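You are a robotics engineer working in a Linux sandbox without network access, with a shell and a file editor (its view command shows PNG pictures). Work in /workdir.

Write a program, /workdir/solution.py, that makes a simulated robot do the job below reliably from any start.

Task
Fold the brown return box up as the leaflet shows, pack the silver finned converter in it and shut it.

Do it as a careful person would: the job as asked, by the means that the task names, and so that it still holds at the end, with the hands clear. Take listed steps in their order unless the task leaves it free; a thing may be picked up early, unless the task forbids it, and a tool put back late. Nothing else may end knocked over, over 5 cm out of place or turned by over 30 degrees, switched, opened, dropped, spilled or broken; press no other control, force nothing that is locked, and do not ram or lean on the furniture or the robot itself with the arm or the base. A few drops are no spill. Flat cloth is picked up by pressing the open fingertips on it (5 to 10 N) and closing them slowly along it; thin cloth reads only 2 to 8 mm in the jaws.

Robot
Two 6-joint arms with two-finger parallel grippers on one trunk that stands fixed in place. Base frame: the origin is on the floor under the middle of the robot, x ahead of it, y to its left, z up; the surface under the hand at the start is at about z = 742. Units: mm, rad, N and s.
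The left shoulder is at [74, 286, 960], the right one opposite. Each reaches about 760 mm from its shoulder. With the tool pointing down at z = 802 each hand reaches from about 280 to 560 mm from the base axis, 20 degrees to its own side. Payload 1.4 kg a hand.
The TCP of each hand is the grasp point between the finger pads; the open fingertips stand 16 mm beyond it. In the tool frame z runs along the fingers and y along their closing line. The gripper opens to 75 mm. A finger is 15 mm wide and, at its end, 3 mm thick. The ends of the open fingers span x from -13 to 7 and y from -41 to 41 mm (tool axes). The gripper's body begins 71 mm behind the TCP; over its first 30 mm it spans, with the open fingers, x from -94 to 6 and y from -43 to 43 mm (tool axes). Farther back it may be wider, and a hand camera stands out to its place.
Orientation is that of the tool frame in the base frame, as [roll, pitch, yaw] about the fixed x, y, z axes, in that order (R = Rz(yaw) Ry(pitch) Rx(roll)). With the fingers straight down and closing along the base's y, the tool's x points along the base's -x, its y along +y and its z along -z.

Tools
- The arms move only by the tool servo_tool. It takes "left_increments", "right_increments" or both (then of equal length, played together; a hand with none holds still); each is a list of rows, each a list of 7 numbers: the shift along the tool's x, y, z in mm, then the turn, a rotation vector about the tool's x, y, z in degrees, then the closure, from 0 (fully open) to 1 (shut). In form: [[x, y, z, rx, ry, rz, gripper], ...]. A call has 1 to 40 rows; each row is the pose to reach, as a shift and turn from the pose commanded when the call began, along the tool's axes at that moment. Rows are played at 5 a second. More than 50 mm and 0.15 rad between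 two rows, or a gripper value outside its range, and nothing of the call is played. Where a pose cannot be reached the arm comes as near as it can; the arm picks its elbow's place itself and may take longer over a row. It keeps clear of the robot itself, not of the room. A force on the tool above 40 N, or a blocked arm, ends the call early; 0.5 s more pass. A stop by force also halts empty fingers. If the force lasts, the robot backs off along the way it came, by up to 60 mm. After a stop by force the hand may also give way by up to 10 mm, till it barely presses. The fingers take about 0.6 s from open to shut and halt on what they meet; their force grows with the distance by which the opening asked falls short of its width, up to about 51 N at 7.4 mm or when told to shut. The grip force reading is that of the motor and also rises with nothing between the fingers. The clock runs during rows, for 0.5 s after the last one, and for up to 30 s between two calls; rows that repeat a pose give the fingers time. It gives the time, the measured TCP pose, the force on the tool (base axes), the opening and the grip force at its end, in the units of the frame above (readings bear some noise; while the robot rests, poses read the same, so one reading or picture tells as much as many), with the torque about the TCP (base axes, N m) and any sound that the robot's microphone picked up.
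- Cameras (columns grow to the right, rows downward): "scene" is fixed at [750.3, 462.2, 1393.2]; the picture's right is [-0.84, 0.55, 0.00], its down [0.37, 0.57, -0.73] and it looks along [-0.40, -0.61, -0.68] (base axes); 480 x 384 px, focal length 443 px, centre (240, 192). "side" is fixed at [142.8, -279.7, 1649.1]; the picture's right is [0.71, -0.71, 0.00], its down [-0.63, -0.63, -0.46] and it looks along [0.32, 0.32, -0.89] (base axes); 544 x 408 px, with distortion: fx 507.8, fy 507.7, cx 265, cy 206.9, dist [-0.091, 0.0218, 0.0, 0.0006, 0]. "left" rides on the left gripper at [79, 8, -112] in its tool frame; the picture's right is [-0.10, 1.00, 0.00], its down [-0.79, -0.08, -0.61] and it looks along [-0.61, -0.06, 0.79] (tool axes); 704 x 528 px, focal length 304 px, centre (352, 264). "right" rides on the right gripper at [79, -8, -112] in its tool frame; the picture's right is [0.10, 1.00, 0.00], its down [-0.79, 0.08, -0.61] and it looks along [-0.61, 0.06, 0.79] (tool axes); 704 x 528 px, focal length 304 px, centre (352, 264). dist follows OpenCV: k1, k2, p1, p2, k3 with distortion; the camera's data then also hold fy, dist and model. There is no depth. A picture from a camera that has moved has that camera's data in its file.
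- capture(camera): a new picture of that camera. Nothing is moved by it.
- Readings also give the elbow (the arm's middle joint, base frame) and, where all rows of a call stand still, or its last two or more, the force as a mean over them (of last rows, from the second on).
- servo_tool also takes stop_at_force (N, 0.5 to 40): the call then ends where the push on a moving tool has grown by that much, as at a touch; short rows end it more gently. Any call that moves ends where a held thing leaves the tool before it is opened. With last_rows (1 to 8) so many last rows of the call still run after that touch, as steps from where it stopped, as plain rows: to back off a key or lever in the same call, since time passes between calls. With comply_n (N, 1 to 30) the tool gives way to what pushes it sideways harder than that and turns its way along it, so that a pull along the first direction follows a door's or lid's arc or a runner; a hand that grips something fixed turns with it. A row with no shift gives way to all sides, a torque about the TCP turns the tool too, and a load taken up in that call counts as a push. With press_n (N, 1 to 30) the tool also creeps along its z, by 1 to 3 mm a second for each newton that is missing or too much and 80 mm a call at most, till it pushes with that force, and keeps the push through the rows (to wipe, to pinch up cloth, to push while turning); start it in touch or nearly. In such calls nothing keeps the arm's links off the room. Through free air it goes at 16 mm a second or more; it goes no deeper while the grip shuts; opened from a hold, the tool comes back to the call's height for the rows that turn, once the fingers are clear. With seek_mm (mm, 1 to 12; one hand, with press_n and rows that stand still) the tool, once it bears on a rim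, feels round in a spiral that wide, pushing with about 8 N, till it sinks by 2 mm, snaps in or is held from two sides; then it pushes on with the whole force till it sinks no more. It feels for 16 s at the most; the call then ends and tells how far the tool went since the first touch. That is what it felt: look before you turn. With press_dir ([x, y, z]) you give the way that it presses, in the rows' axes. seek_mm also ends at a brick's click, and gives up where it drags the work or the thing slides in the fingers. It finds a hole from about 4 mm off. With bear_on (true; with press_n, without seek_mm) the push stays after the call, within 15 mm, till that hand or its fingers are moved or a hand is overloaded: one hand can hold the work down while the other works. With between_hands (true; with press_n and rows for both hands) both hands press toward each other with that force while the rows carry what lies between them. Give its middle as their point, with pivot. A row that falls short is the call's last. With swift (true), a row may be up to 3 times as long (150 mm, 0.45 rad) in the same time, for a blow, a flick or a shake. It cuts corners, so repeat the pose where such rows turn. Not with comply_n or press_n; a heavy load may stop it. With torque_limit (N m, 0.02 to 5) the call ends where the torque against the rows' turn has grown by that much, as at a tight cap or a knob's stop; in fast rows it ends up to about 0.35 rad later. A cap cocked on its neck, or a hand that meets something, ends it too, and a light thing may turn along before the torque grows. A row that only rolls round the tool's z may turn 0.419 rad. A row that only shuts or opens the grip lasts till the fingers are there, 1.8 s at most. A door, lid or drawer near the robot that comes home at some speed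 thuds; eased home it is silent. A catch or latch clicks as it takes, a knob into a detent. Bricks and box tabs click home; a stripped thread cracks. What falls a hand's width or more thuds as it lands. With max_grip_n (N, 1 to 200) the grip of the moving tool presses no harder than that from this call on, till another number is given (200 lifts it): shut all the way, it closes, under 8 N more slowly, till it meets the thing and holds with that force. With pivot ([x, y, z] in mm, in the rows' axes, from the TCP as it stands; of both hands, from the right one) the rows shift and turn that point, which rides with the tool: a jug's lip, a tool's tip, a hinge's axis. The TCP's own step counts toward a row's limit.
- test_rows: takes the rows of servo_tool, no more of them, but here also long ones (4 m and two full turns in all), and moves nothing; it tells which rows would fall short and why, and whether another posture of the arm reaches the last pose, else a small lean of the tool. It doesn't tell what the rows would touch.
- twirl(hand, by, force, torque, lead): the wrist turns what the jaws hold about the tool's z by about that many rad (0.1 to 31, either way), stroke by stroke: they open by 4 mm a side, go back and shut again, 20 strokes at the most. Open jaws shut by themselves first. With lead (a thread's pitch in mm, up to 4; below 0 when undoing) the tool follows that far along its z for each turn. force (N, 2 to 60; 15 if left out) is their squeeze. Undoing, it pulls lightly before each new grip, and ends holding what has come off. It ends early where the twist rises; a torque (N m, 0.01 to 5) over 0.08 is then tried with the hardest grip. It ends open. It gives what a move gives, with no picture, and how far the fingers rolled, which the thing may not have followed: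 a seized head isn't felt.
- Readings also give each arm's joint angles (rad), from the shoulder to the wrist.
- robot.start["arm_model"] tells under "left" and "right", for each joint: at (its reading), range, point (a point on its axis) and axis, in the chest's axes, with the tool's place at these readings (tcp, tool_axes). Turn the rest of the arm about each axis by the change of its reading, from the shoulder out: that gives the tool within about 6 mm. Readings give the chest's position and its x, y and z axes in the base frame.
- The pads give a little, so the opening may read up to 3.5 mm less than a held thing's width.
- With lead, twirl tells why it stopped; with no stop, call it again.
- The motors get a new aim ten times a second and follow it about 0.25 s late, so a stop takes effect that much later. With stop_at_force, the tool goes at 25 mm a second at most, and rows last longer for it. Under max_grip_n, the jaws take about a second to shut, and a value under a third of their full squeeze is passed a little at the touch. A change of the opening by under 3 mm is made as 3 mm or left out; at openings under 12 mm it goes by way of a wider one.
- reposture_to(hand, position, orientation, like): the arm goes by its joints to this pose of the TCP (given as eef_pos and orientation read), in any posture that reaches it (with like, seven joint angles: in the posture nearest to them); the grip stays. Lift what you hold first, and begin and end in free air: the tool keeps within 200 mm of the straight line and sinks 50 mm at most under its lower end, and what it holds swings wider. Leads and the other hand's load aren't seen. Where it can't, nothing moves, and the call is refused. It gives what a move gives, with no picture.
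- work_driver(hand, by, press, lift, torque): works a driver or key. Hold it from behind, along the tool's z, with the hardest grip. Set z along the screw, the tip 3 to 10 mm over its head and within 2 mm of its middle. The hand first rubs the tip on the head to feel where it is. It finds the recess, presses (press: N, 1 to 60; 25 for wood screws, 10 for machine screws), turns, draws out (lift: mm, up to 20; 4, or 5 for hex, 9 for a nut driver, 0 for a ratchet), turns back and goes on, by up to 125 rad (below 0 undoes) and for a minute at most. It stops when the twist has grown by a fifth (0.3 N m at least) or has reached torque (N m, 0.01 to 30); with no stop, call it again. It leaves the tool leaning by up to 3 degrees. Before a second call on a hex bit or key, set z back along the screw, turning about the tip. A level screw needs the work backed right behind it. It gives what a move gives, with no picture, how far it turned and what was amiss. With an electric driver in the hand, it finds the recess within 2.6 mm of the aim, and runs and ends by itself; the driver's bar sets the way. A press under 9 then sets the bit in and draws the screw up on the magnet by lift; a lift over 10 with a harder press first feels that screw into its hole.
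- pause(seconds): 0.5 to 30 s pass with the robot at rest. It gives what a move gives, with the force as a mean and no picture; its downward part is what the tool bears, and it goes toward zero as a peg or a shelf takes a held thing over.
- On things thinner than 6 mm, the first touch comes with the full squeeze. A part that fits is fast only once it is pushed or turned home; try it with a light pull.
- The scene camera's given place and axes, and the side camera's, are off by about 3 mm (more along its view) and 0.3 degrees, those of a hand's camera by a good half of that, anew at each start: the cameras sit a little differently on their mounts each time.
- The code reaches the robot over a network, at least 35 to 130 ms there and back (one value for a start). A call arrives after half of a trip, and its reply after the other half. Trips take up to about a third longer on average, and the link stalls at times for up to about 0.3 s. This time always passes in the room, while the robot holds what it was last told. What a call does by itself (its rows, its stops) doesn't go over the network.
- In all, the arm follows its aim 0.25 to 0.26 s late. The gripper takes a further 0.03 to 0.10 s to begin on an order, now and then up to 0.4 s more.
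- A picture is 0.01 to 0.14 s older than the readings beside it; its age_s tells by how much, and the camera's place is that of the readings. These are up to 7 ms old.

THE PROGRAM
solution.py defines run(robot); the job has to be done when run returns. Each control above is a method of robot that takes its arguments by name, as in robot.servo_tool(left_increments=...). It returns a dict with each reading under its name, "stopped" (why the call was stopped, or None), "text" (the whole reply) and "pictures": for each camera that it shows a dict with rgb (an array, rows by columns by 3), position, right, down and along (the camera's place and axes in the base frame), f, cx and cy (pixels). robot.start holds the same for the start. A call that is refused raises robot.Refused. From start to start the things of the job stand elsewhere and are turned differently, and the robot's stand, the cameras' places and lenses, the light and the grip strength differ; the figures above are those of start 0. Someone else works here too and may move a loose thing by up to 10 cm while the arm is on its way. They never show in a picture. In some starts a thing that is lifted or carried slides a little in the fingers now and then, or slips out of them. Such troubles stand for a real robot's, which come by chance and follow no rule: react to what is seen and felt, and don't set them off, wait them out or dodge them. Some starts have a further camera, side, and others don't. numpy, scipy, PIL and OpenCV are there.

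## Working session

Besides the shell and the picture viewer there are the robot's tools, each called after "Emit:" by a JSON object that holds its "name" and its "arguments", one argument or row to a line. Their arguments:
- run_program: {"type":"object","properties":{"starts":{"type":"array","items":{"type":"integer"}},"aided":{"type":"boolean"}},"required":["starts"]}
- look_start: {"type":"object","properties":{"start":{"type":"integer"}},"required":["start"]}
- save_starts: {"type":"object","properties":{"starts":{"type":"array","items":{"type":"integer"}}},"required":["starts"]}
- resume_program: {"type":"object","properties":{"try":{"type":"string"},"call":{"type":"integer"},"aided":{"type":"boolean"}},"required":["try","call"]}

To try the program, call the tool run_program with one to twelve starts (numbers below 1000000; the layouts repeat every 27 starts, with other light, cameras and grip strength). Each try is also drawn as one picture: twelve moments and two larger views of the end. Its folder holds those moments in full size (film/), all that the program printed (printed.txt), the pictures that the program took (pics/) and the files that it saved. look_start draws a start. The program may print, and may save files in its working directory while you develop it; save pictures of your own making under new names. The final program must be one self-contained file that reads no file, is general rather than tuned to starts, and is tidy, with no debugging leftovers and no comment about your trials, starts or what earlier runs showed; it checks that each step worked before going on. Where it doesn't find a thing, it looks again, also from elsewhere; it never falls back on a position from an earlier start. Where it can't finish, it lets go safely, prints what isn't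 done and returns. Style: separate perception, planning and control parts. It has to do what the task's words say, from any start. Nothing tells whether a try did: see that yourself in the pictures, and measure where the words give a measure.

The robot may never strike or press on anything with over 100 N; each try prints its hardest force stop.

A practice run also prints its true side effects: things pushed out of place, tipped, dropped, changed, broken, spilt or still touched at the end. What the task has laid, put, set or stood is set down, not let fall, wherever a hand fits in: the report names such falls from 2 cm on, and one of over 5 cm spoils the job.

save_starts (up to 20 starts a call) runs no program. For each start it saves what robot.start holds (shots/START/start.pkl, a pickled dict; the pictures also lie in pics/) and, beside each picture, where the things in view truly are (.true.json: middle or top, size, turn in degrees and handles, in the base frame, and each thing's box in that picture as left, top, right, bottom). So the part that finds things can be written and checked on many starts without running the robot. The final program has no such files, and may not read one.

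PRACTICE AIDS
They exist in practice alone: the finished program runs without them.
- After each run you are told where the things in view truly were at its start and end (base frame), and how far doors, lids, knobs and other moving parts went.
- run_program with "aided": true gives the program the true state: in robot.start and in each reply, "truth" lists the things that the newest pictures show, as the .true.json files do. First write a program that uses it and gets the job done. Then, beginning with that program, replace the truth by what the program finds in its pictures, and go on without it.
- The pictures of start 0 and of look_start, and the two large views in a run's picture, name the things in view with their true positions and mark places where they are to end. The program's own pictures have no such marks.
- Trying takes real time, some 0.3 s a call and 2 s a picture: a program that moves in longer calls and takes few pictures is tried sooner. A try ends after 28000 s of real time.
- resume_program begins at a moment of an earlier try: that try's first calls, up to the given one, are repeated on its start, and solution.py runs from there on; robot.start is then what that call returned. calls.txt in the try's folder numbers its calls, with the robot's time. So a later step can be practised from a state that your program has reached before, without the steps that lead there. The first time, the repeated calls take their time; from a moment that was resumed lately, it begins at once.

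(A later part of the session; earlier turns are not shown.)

```bash
cd /workdir; ls; wc -l src/*.py
```

```text
dev
pics
runs
shots
solution.py
src
start0
v
  126 src/1_head.py
  281 src/2_models.py
  344 src/3_perception.py
  250 src/4_control.py
  558 src/5_planning.py
  441 src/6_job.py
 2000 total
```

```bash
cd /workdir; cat src/5_planning.py
```

```text
# ------------------------------------------------------------------------------------- planning

WORK_CENTRE = np.array([380.0, 80.0, 0.0])
SHELF_FRONT, SHELF_TOP = 165, 850
CONVERTER_WEIGHT = 2.5
HAND_CORNERS = np.array([(x, s * y, z) for s in (1, -1) for x, y, z in
                         [(0, 42, 0), (-94, 50, -66), (-94, 50, -107), (102, 25, -108), (102, 25, -150), (-44, 31, -200)]])


@dataclass(frozen=True)
class Sites:
    """Places on the bench that both hands reach, each turned so that the creases to be folded suit the wrists."""

    sides: np.ndarray
    front: np.ndarray
    back: np.ndarray
    right_wing: np.ndarray
    left_wing: np.ndarray
    packing: np.ndarray
    parking: np.ndarray


def choose_sites(strip):
    y_lengthwise = np.clip(92, strip.right + 190, strip.left - 140)
    y = np.clip(62, strip.right + 175, strip.left - 125)
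    x_props_on_bench = max(385, strip.front + 125)
    x_parking = min(max(560, x_props_on_bench + 148), strip.back - 62)
    y_wings = np.clip(-10, strip.right + 128, strip.left - 220)
    places = [(366, y_lengthwise, 2), (x_props_on_bench, y, 90), (385, y, 90), (395, y_wings, 120), (425, y_wings, 92), (375, y, 82),
              (x_parking, strip.right + 47, 0)]
    return Sites(*np.array(places, float))


def covers(box, place, margin):
    """Whether the flat blank comes within the margin of a place."""
    return norm(apply(box.frame, at_height(EDGE_POINTS, 0))[:, :2] - place[:2], axis=1).min() < margin


def facing(azimuth, tilt):
    """Fingers pointing down and, by the tilt, toward the azimuth, with the camera behind them."""
    return rz(azimuth) @ ry(-tilt) @ DOWN


def spot(frame, point, rotation, opening, force=(0, 0, 0), finger=0, x=0):
    """An aim in a frame's axes, for the pad of one finger (1 or -1) or for the middle between them."""
    contact = np.array([x, finger * opening / 2, 0.0])
    return Aim(frame @ pose(rotation, point - rotation @ contact), opening, frame[:3, :3] @ force, contact)


def lengthwise(box, u, v, z, tilt, opening=0, force=(0, 0), finger=0, skew=0):
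    """An aim with the jaws closing along u and the fingers tilted toward +u; the force is along u and z."""
    rotation = rz(skew) @ ry(-tilt) @ rz(-90) @ DOWN
    return spot(box.frame, (u, v, z), rotation, opening, (force[0], 0, force[1]), finger)


def reachable(model, poses, margin=0.06):
    """How many of the poses, from the first on, the hand can go through."""
    joints = model.posture(poses[0], margin)
    for count, T in enumerate(poses):
        joints = None if joints is None else model.solve(T, joints, margin)
        if joints is None:
            return count
    return len(poses)


def clear_of_shelf(T, margin=20):
    corners = apply(T, HAND_CORNERS)
    return ((corners[:, 0] > SHELF_FRONT + margin) | (corners[:, 2] > SHELF_TOP + margin)).all()


def perch(hand, place, out=165, height=165, opening=0):
    """Where a hand waits beside a place, with its camera looking at it."""
    side = SIDE_OF[hand]
    position = (np.clip(place[0] - 35, 270, 420), place[1] + side * out, TABLE + height)
    return Aim(pose(rx(-side * 20) @ DOWN, position), opening)


def aside(hand, place):
    """Where a hand waits while the other one needs all the room."""
    return Aim(pose(facing(0, 15), (320, place[1] + SIDE_OF[hand] * 300, TABLE + 220)), 0)


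def calibration_aims(model, hand, box, count=20):
    """Views of the blank from postures as unlike as may be, in an order that keeps the moves short."""
    random, middle = np.random.default_rng(0), (box.place + WORK_CENTRE) / 2
    outline, found = apply(box.frame, at_height(EDGE_POINTS[::8], 0)), []
    for _ in range(6000):
        x, y, z, heading, tilt, lean, roll = random.uniform((-70, -100, 85, -50, -10, -25, -100), (70, 100, 170, 50, 55, 25, 100))
        T = pose(rz(heading - SIDE_OF[hand] * 50) @ ry(-tilt) @ rx(lean) @ rz(roll) @ DOWN, (middle[0] + x, middle[1] + y, TABLE + z))
        offsets = apply(T, HAND_CORNERS) - (*box.place[:2], TABLE)
        high_enough = (offsets[:, 2] > np.where(np.abs(offsets[:, 1]) > 170, 150, 80)).all()
        safe = high_enough and offsets[:, 0].max() < 170 and (SIDE_OF[hand] * offsets[:, 1]).min() > -150
        local = apply(inv(T @ inv(FINGERTIPS) @ model.mount), outline)
        sideways, down = (local[:, :2] / np.maximum(local[:, 2:], 1)).T
        in_view = (np.abs(sideways) < 1.05) & (down > -0.78) & ((down < -0.2) | ((down < 0.2) & (np.abs(sideways) > 0.62)))
        if safe and in_view.mean() > 0.55 and clear_of_shelf(T, 45) and len(found) < 6 * count:
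            joints = model.posture(T, 0.12)
            if joints is not None:
                found.append((joints * (2, 2, 2, 1, 1, 0.6), Aim(T, WIDE_OPEN)))
    chosen = found[:1]
    while len(chosen) < min(count, len(found)):
        chosen.append(max(found, key=lambda view: min(norm(view[0] - other[0]) for other in chosen)))
    return [aim for _, aim in sorted(chosen, key=lambda view: view[0][5])]


def drag_route(strip, box, goal):
    """Places that take the flat blank toward the goal, clear of the strip's border and of the parked converter.

    The blank turns with the fingers only while it slides, so it goes to and fro for as long as the turn needs."""
    across = apply(pose(rz(box.place[2])), at_height(EDGE_POINTS, 0))[:, 1]
    y = np.clip(goal[1], strip.right + 80 - across[EDGE_POINTS[:, 0] > 90].min(), strip.left + 5 - across.max())
    end, turn = np.array([goal[0], y]), np.clip(wrap(goal[2] - box.place[2]), -50, 50)
    rounds = int(np.ceil((abs(turn) / 0.12 - norm(end - box.place[:2]) - 25) / 100))
    points = np.array([box.place[:2], end] + [end + (50 if strip.back > 680 else -50, 0), end] * rounds)
    travel = np.r_[0, np.cumsum(norm(np.diff(points, axis=0), axis=1))]
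    return np.c_[points, box.place[2] + turn * travel / max(travel[-1], 1)]


def drag_strokes(models, route):
    """The hand that slides the flat blank along the route under its fingertips, and its strokes."""
    for u in (0, -30, 30):
        for hand in sorted(HANDS, key=lambda h: -SIDE_OF[h] * route[0][1]):
            heading = np.clip(-SIDE_OF[hand] * 60 + route[0][2], -80, 80) - route[0][2]
            aims = [spot(on_table(place), (u, 0, 3), facing(heading, 0), 70, (0, 0, -15)) for place in route]
            poses = [aim.pose for aim in (aims[0].raised(70), *aims)]
            if reachable(models[hand], poses, 0.12) == len(poses) and all(map(clear_of_shelf, poses)):
                slide = []
                for start, end in zip(aims, aims[1:]):
                    pull = 6.3 * (end.point - start.point) / max(norm(end.point - start.point), 5)
                    slide += [start, start.pushing(start.force + pull), end.pushing(end.force + pull)]
                return hand, press_strokes(aims[0]) + [Stroke(slide, 6, 2, 0.04), Stroke(aims[-1:], 5, 2), lift_stroke(aims[-1])]
    raise Trouble("the blank is out of reach")


def press_strokes(aim):
    return [Stroke([aim.raised(67), aim.raised(11)]), Stroke([aim.eased(), aim.pushing(aim.force * (0, 0, 0.5)), aim], 5)]


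def lift_stroke(aim, height=70):
    return Stroke([aim.eased(0.5), aim.eased(), aim.raised(height)], 20, 0)


def hold_on_base(box, hand):
    """The holder also pushes across the base, against the finger that prises the far side."""
    side = SIDE_OF[hand]
    return spot(box.frame, (0, side * 52, 3), facing(-side * 82, 36 + 3 * side), 45, (0, -side * 7, -22), x=7)


def hold_on_lid(box, hand):
    side = SIDE_OF[hand]
    return spot(box.frame, (150, side * 72, 3), facing(-side * 70, 33), 40, (0, 0, -15), x=7)


def hold_between_ears(box, hand):
    return lengthwise(box, 34, 12, 5, -44, force=(0, -27))


def hold_on_front_wall(box, hand, force=24):
    return lengthwise(box, -35, -10, 40, 70, force=(0, -force))


def side_strokes(box, hand, firmness):
    """A finger pad prises the side's edge off the bench by friction, if need be, goes under it and sweeps it over."""
    side, width, effort = SIDE_OF[hand], 38, 3.5
    crease, upright = box.frame @ pose(rz(side * 90), (0, side * 81.5, 0)), rz(-side * 90) @ DOWN

    def pad(out, z, force=(0, 0), tilt=7):
        return spot(crease, (out, 0, z), ry(tilt) @ upright, 30, (force[0], 0, force[1]), side)

    def prised(angle, push):
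        c, s = cos_sin(0.75 * angle)
        lift = min(angle / 14, 1.3) * effort + min(angle / 2 - 2, 1.5)
        return pad((width - 2) * c, width * np.sin(angle * DEG), (-push * c - lift * s, -push * s + lift * c))

    def swept(angle, load=1.0):
        (c, s), (cd, sd) = cos_sin(angle), cos_sin(max(angle, 60))
        lift = effort * load
        push = lift / np.tan(np.clip(angle + 30, 16, 90) * DEG)
        z = max(1.5 + width * s - 1.5 * c - 8 * sd, 0.5)
        return pad(width * c + 1.5 * s - 8 * cd, z, (-push * c - lift * s, -push * s + lift * c), 30)

    prise = [
        Stroke([pad(48, 70), pad(47, 14)]),
        Stroke([pad(45, 1, (0, -3))], 5),
        Stroke([pad(38, 0, (-2, -3)), pad(37, 0, (-0.4 * firmness, -3)), pad(36, 0, (-0.7 * firmness, -5)), pad(35, 0, (-firmness, -5))], 3),
        Stroke([prised(angle, 0.86 * firmness) for angle in range(0, 37, 3)], 5, 2),
        Stroke([prised(36, 0.4 * firmness), pad(36, 19), pad(48, 16)], 6, 0),
    ]
    return (prise if box.angles[hand + " side"] < 16 else [Stroke([pad(52, 70, tilt=30), pad(50, 16, tilt=30)])]) + [
        Stroke([pad(48, 3, tilt=30), pad(45, 0, (0, -4), 30), pad(34, 0, (-3, -4), 30), pad(32, 0, (-4, -3), 30)], 3),
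        Stroke([swept(angle) for angle in (*range(16, 48, 4), *range(48, 149, 10))], 10, 2),
        Stroke([swept(125, 0), swept(100, 0), pad(10, 43, tilt=30), pad(18, 75, tilt=30)], 12, 0),
    ]


def astride(box, name, angles, point, fingers, camera):
    """The pose of fingertips on both faces of a panel, at a point and along directions of the flat blank."""
    fingers, camera = np.array(fingers, float), np.array(camera, float)
    rotation = np.array([camera, np.cross(fingers, camera), fingers]).T
    return box.folded(angles).panels[name] @ pose(rotation, (*point, CARD / 2))


def spring_back(angle):
    """Where a crease comes to rest after it has been folded to that angle."""
    return 0.6 * np.sign(angle) * max(abs(angle) - 13, 0)


@dataclass(frozen=True)
class Pinch:
    """Strokes that take a panel by its faces, turn it to `angle` and let it go."""

    take: list
    turn: list
    let_go: list
    angle: float


def plan_pinch(model, grasp, position, now, goal, flips=(1, -1), least_skew=0):
    """A pinch that gets far toward the goal; grasp(angle, flip) is the fingertips' pose on the panel.

    Where the wrist needs it, the jaws come onto the panel askew and wider open; they turn it as they shut."""
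    way, options = np.sign(goal - now), []
    step = 5 * way
    for flip in flips:
        for skew in range(least_skew, 31 + least_skew // 2, 5):
            angles = np.r_[np.arange(now + skew * way, goal, step), goal]
            first = Aim(pose(grasp(angles[0], flip)[:3, :3], position) @ shift((skew / 6, 0, 0)), 40 + skew / 6)
            count = reachable(model, [first.drawn_back(52).pose] + [grasp(a, flip) for a in angles]) - 1
            if count > 0:
                options.append((angles[count - 1] * way - skew, flip, angles[:count], first))
                break
    if not options:
        raise Trouble("a panel is out of reach")
    _, flip, angles, first = max(options, key=lambda option: option[:2])
    rest = spring_back(angles[-1])
    held = [Aim(grasp(a, flip), 0) for a in angles]
    back = [Aim(grasp(a, flip), 0) for a in np.r_[np.arange(angles[-1], rest, -1.4 * step), rest]]
    loose = back[-1].opened(20)
    return Pinch([Stroke([first.drawn_back(52), first.drawn_back(2)], 15), Stroke([held[0].opened(14), held[0]], 8, 2)],
                 [Stroke(held, 8, 2)], [Stroke(back + [loose] * 3 + [loose.drawn_back(55).opened(24)], 12, 0)], angles[-1])


def ear_pinch(model, box, name, goal, wall_angle, lean=0):
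    wall, side, end = PANELS[name][0], SIDE_OF[name.split()[0]], 1 if "back" in name else -1
    c, s = cos_sin(lean)

    def grasp(angle, flip, wall_angle=wall_angle):
        point = (end * (79 + lean / 4.5), side * (98.5 + lean / 4.5))
        return astride(box, name, {wall: wall_angle, name: angle}, point, (end * s, -side * c, 0), (-end * flip * c, -flip * side * s, 0))

    now = box.angles[name]
    return plan_pinch(model, grasp, grasp(now, 1, box.angles[wall])[:3, 3], now, goal)


def wing_pinch(model, box, name):
    side, (c, s) = SIDE_OF[name.split()[0]], cos_sin(25)

    def grasp(angle, flip):
        return astride(box, name, {name: angle}, (144, side * 100), (-c, -side * s, 0), (flip * s, -flip * side * c, 0))

    now = box.angles[name]
    return plan_pinch(model, grasp, grasp(now, 1)[:3, 3], now, 160, (1,), 35 if side > 0 and now < 20 else 0)


def flap_pinch(model, box):
    """The lid is lowered as the flap comes up, which spares the wrist."""
    raised = box.angles["back wall"]

    def grasp(angle, flip):
        angles = {"back wall": np.interp(angle, (0, 40, 100), (raised, raised - 2, 8)), "flap": angle}
        return astride(box, "flap", angles, (188, 40), (-1, 0, 0), (0, flip, 0))

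    now = box.angles["flap"]
    return plan_pinch(model, grasp, astride(box, "flap", {}, (188, 40), (-1, 0, 0), (0, 1, 0))[:3, 3], now, 140, (1,))


def wing_squeeze_strokes(box, name):
    """Open jaws astride the lid sweep the wing down onto it and squeeze the crease; the last stroke lets go."""
    side, lid = SIDE_OF[name.split()[0]], box.panels["lid"]
    skew, outside, over = (0, -38, 16) if side > 0 else (15, -28, 30)

    def jaws(inward, opening, low=0, back=0, push=0, dip=5):
        rotation = ry(-dip) @ rz(skew) @ np.array([[0, 0, -1], [1, 0, 0], [0, -1, 0]])
        position = np.array([137, side * (77 - inward), low + opening / 2]) - back * rotation[:, 2]
        return Aim(lid @ pose(rotation, position), opening, -side * push * lid[:3, 1])

    return [
        Stroke([jaws(outside, 60, -26, 75), jaws(outside, 60, -26), jaws(outside, 28, -8)], 10, 2),
        Stroke([jaws(outside + 20, 28, -7), jaws(outside + 32, 24, -2, push=1.5)], 5),
        Stroke([jaws(over, 21, 1, push=2.5)], 5, 2),
        Stroke([jaws(over, 0, 5, dip=0)], 5, 5),
        Stroke([jaws(over, 22)] * 2 + [jaws(over - 10, 60, -14)] * 2 + [jaws(over - 10, 60, -14, 85)], 12),
    ]


def ear_squeeze_strokes(box, name):
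    """Open jaws astride the side wall sweep its back ear up to it and squeeze the crease; the last stroke lets go."""
    side = SIDE_OF[name.split()[0]]

    def jaws(u, opening, z=17, push=0, outside=6):
        return spot(box.frame, (u, side * (83 + outside - opening / 2), z), rz(180) @ DOWN, opening, (-push, 0, 0))

    return [
        Stroke([jaws(72, 42, 85), jaws(72, 42, 52), jaws(70, 42)], 15),
        Stroke([jaws(48, 42), jaws(32, 36, push=1), jaws(20, 26, push=1.5), jaws(17, 20, push=1)], 5),
        Stroke([jaws(17, 0, outside=-3)], 5, 5),
        Stroke([jaws(17, 24)] * 2 + [jaws(20, 24, 48), jaws(20, 24, 85)], 12, 0),
    ]


def carry_by_side(models, box, goal):
    """The hand and the pinch on a side wall that slide the box farthest toward the goal, and where it gets to."""
    way = np.r_[goal[:2] - box.place[:2], wrap(goal[2] - box.place[2])]
    count = int(max(norm(way[:2]) / 25, abs(way[2]) / 10)) + 1
    boxes, options = [box.at(box.place + way * k / count) for k in range(count + 1)], []
    for hand in HANDS:
        for wall, side in (("left side", 1), ("right side", -1)):
            for flip in (1, -1):
                def grasp(b, angle=78, up=0):
                    return astride(b, wall, {wall: angle}, (0, side * (99.5 + up)), (0, -side, 0), (-flip, 0, 0))

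                first = Aim(pose(grasp(box)[:3, :3], grasp(box, box.angles[wall] + 3)[:3, 3]), 36)
                poses = [first.drawn_back(55).pose] + [grasp(b, up=2) for b in boxes]
                reached = min(reachable(models[hand], poses), sum(np.cumprod([clear_of_shelf(T) for T in poses]))) - 1
                if box.angles[wall] > 45 and reached > 1:
                    loose = Aim(grasp(boxes[reached - 1], 75), 20)
                    take = [Stroke([first.drawn_back(55), first.drawn_back(2)]), Stroke([Aim(grasp(box, 76), 14), Aim(grasp(box), 0)], 8, 2)]
                    slide = [Stroke([Aim(T, 0) for T in poses[1:reached + 1]], 10, 2, 0.08)]
                    let_go = [Stroke([loose] * 3 + [loose.drawn_back(55).opened(24)], 12, 0)]
                    options.append(((reached, hand, side, flip), Pinch(take, slide, let_go, 78), boxes[reached - 1]))
    if not options:
        raise Trouble("the box's sides are out of reach")
    rank, pinch, end = max(options, key=lambda option: option[0])
    return rank[1], pinch, end


FRONT_LINE = 12


def panel_in_box(name, angles):
    """The pose of a panel in the box's own frame."""
    box = Box(np.zeros(3)).folded(angles)
    return inv(box.frame) @ box.panels[name]


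def inner_wall_frame(wall, top, inner):
    return panel_in_box("inner wall", {"front wall": wall, "wall top": top, "inner wall": inner})


def front_lift_strokes(box, firmness):
    """A finger pad prises the three front panels off the bench by friction on their edge and lifts them."""
    def pad(u, z, force=(0, 0)):
        return lengthwise(box, u, FRONT_LINE, z, 6, 40, force, -1)

    def lifted(t):
        inner = min(12, 0.3 * t)
        u, _, z = apply(inner_wall_frame(0.4 * t, 0.6 * t - inner, inner), (-129, 0, 0))
        return pad(u + 2, z, (np.interp(z, (15, 50), (firmness, 5)), np.interp(z, (0, 10, 30), (1, 2, 1.5))))

    return [
        Stroke([pad(-139, 70), pad(-138, 14)]),
        Stroke([pad(-136, 1, (0, -3))], 5),
        Stroke([pad(-129, 0, (2, -3)), pad(-128, 0, (0.4 * firmness, -3)), pad(-127, 0, (0.7 * firmness, -4)), pad(-127, 0, (firmness, -4))], 3),
        Stroke([lifted(t) for t in range(0, 25, 2)], 5),
        Stroke([lifted(t) for t in range(26, 61, 3)], 5),
        Stroke([pad(-95, 54, (3.5, 1)), pad(-60, 62, (3, 0))], 5),
        Stroke([pad(-95, 52), pad(-125, 52), pad(-155, 50), pad(-160, 100)], 8, 0),
    ]


def behind_inner_wall(box, wall, bend, tilt, opening, force, radius):
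    """The nearer finger's back on the inner wall, which is bent by `bend` from the front wall."""
    top = np.interp(bend, (0, 20, 70, 150, 180), (0, 10, 58, 72, 90))
    frame = inner_wall_frame(wall, top, bend - top)
    u, _, z = apply(frame, (-94 - radius, 0, 0)) - np.interp(wall + bend, (120, 200), (3, 0)) * (ry(-tilt) @ (1, 0, 0))
    return lengthwise(box, u, FRONT_LINE, z, tilt, opening, force * frame[(0, 2), 2], 1)


def front_bend_strokes(box):
    """Stand the front wall against the ears and crease its top, then let it spring back."""
    def finger(u, z, force=(0, 0), opening=34):
        return lengthwise(box, u, FRONT_LINE, z, 32, opening, force, 1)

    def under(radius, angle, force=(0, 0)):
        c, s = cos_sin(angle)
        return finger(-49 - radius * c, max(radius * s, 12), force, 34 if radius < 70 else 14)

    behind = partial(behind_inner_wall, box)
    wall, bent = min(box.angles["front wall"], 50), np.clip(box.angles["wall top"] + box.angles["inner wall"], 5, 30)
    bends = ((bent + 8, 32, 34, 4, 18), (40, 32, 36, 5.5, 22), (55, 32, 38, 6, 25), (72, 30, 39, 7, 25), (85, 30, 39, 8, 25))
    return [
        Stroke([finger(-155, 90, opening=14), under(108, wall - 12), under(91, wall - 14), under(76, wall - 8),
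                under(68, wall + 1, (2, 1)), under(66, max(wall + 5, 47), (2.5, 1))], 8),
        Stroke([behind(angle, bent + 5, 32, 34, 2.6, 15) for angle in range(62, 87, 6)], 6),
        Stroke([behind(92, *bend) for bend in bends], within=2, tries=2),
        Stroke([behind(90, 60, 32, 40, 2, 25), behind(75, 45, 32, 40, 0, 25), finger(-60, 68), finger(-100, 66), finger(-110, 100)], 8),
    ]


def front_roll_strokes(box):
    """Roll the inner wall over the ears and down into the box, so that the doubled wall comes between the jaws."""
    def behind(*values):
        return behind_inner_wall(box, *values, 28)

    bent = box.angles["wall top"] + box.angles["inner wall"]
    if bent < 75:
        rising = ((40, 40, 0), (46, 44, 0), (58, 52, 1), (70, 60, 2))
        rolls = ((80, 68, 32, 42, 3), (85, 76, 32, 42, 4), (87, 90, 28, 42, 7), (88, 104, 20, 40, 8), (88, 120, 10, 36, 8))
    else:
        rising = ((48, bent - 30, 0), (52, bent - 10, 0), (58, bent, 0.5))
        rolls = ((70, max(bent, 95), 30, 42, 1.5), (82, max(bent, 108), 22, 40, 3), (88, max(bent, 125), 10, 36, 4))
    rising = [behind(wall, bend, 32, 42, force) for wall, bend, force in rising]
    return [
        Stroke([rising[0].moved(box.frame[:3, :3] @ (-20, 0, 50))] + rising, 6),
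        Stroke([behind(*roll) for roll in rolls], within=2, tries=2),
        Stroke([lengthwise(box, -51.5, FRONT_LINE, 6, 0, 29, (0, -6), -1)], 4),
    ]


def front_squeeze_strokes(box):
    """Draw the inner wall to the front wall by its very edge, and lift it as the tabs come over the base."""
    def jaws(z, opening, up):
        return lengthwise(box, -51, FRONT_LINE, z, 0, opening, (0, up), -1)

    return [Stroke([jaws(5, 23, -4), jaws(5, 18, -3), jaws(7, 14, 0)], 1),
            Stroke([on_front_wall(box, 16, 14, 4, FRONT_LINE, 10)], 3, 0, 0.06),
            Stroke([on_front_wall(box, 18, 0, 3, FRONT_LINE, 10)], rest=5, grip=35)]


def on_front_wall(box, z, opening, up=0, v=0, lean=0):
    """Jaws astride the doubled front wall."""
    return spot(box.frame, (-45.7, v, z), rx(lean) @ rz(-90) @ DOWN, opening, (0, 0, up))


def tab_strokes(box, grip, afresh):
    """Hold the doubled wall lightly, leaning away from the other hand, and slide down it, which drags the tabs down."""
    def jaws(z, opening, up):
        return on_front_wall(box, z, opening, up, FRONT_LINE, 10)

    again = [Stroke([jaws(8, 15, 3), jaws(20, 15, 4)], 3, grip=FULL_GRIP), Stroke([jaws(18, 0, 2)], rest=5, grip=35)]
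    take = again * afresh + [Stroke([jaws(18, 0, 0)], rest=2, grip=grip)]
    return take, [Stroke([jaws(18 - k, 0, -2 * k) for k in range(1, 13)], rest=2), Stroke([jaws(6, 0, -push) for push in (16, 8, 0)])]


def wall_top_strokes(box):
    """The left finger's flared edge comes across the doubled wall's top and presses on it; the last stroke takes it away."""
    def bar(u, z, force=0, v=55):
        return spot(box.frame, (u, v, z), facing(192, 55) @ rz(-122), 0, (0, 0, -force))

    return [
        Stroke([bar(35, 90, v=45), bar(-25, 62)], 15, 0),
        Stroke([bar(-50, 52)], within=2, tries=2),
        Stroke([bar(-50, 43), *(bar(-50, 41, force) for force in range(4, 25, 4))], 3, 2),
        Stroke([bar(-50, 41, 12), bar(-50, 42), bar(-46, 56), bar(35, 85, v=65)], 10, 0),
    ]


def pitched(box, aim, angle):
    """The aim of the hand on the front wall that tips the box up on that wall's foot."""
    foot = box.frame @ shift((-50.5, 0, 0))
    return Aim(foot @ pose(ry(-angle)) @ inv(foot) @ aim.pose, aim.opening)


def lid_raise_strokes(box):
    """Shut fingers go under the lid while the box is tipped, and then swing the back wall up with it."""
    def tip(u, z, tilt, force=(0, 0)):
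        return lengthwise(box, u, 0, z, -tilt, 0, force, skew=np.interp(u, (60, 160), (0, 18)))

    def under(radius, angle, force=0):
        c, s = cos_sin(angle)
        return tip(49 + radius * c, 1.5 + radius * s, np.interp(angle, (20, 70), (56, 45)), (-force * s, force * c))

    reach = [Stroke([tip(235, 90, 56), tip(232, 18, 56)]),
             Stroke([under(135, 6), under(132, 14, 1), under(130, 20, 1)], 8)]
    swing = [Stroke([under(np.interp(angle, (20, 60), (130, 115)), angle, 1.4) for angle in range(25, 81, 5)], 10),
             Stroke([under(115, angle, 1.6) for angle in (85, 90, 95, 100)], 10, 2),
             Stroke([under(115, angle) for angle in range(90, 29, -10)] + [tip(215, 60, 50), tip(215, 150, 45)], 15)]
    return reach, swing


def on_lid(box, wall, lid, force, radius=56, tilt=45):
    """Shut fingers on the lid's outer face."""
    frame = panel_in_box("lid", {"back wall": wall, "lid": lid})
    u, _, z = apply(frame, (87 + radius, 0, -2))
    return lengthwise(box, u, 10, z, -tilt, 0, force * frame[(0, 2), 2], skew=np.interp(wall + lid, (40, 100), (25, 10)))


def lid_over_strokes(box):
    """Stand the back wall up and bring the lid half way over, so that its wings enter the box."""
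    return [
        Stroke([lengthwise(box, u, 10, z, -56, skew=25) for u, z in ((195, 85), (185, 20), (155, 18))], 12),
        Stroke([on_lid(box, wall, 0, 1.5, np.interp(wall, (20, 70), (68, 58)), np.interp(wall, (20, 70), (56, 45))) for wall in range(15, 91, 5)], 10),
        Stroke([on_lid(box, 90, lid, np.interp(lid, (0, 12), (1.8, 3))) for lid in range(0, 46, 5)], 6),
    ]


def tuck_strokes(box):
    """Strokes for each hand in turn: the left lowers the lid while the right guides the flap behind the front wall."""
    def tip(u, z, tilt, force=0):
        return lengthwise(box, u, 0, z, tilt, 0, (force, 0))

    flush = lengthwise(box, -31, -10, 41, 72, force=(0, -8))
    return [
        ("right", Stroke([tip(-45, 55, 68), tip(-80, 55, 50), tip(-80, 52, 15)], 10)),
        ("left", Stroke([on_lid(box, 90, lid, 3) for lid in (55, 63)], within=1.5)),
        ("right", Stroke([tip(-62, 49, 15)], within=2, tries=2)),
        ("right", Stroke([tip(-48, 46, 15, 1.5), tip(-36, 44, 22, 3)], within=1.5)),
        ("left", Stroke([on_lid(box, 90, lid, 3.5) for lid in (70, 77)], within=1.5)),
        ("right", Stroke([tip(-60, 60, 30), tip(-100, 90, 35)], 8)),
        ("right", Stroke([flush.raised(34), flush.raised(17)])),
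        ("right", Stroke([flush.eased(), flush.eased(0.6), flush], 4, 2)),
        ("left", Stroke([on_lid(box, 90, 90, 0).raised(height) for height in (18, 70)], 5)),
        ("right", Stroke([flush.eased(), flush.raised(14), flush.raised(50)], 3)),
    ]


@dataclass(frozen=True)
class Carry:
    """The hand that carries the converter, and its aims: on the converter where it lies, on the way, and at the goal."""

    hand: str
    take: Aim
    way: list
    put: Aim


def plan_carry(models, start, turning_point, goal, floor=0.0, height=15.0):
    """The most upright grip that takes the converter low over the bench to a point with room to turn it,
    from there at `height` to the goal, and down onto the floor; None if there is no such grip."""
    least = wrap(goal[2] - start[2], 180)
    for tilt in (0, 10, 20, 28, -10, -20):
        for hand in HANDS[::-1]:
            for flip in (0, 180):
                grip = rz(flip) @ (9 * np.tan(tilt * DEG), 0, 3 + abs(tilt) / 14)
                for turn in (least, least - np.copysign(180, least)):
                    def held(position, share, z):
                        frame = shift((0, 0, z)) @ on_table((*position[:2], start[2] + share * turn))
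                        return Aim(frame @ pose(facing(flip, tilt), grip), 0, np.array([0, 0, CONVERTER_WEIGHT]))

                    take, put = held(start, 0, 0).eased(), held(goal, 1, floor).pushing((0, 0, -3))
                    way = [held(start, 0, 15), *(held(turning_point, share, 15) for share in np.linspace(0, 1, 7)),
                           held(turning_point, 1, height), held(goal, 1, height)]
                    poses = [aim.pose for aim in (take.raised(67), take, *way, put, put.raised(70))]
                    if reachable(models[hand], poses, 0.08) == len(poses) and all(map(clear_of_shelf, poses)):
                        return Carry(hand, take, way, put)
    return None


def plan_parking(models, strip, parking, start):
    """A carry to the parking place or, failing that, to a place on the way where a better grip may be had."""
    far, close = ((min(start[0] + ahead, 430), strip.right + 85, 45) for ahead in (85, 50))
    for turning_point, goal in ((far, parking), (far, (far[0], *parking[1:])), (far, far), (close, (close[0], *parking[1:]))):
        carry = plan_carry(models, start, turning_point, goal)
        if carry is not None:
            return carry
    return None
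```

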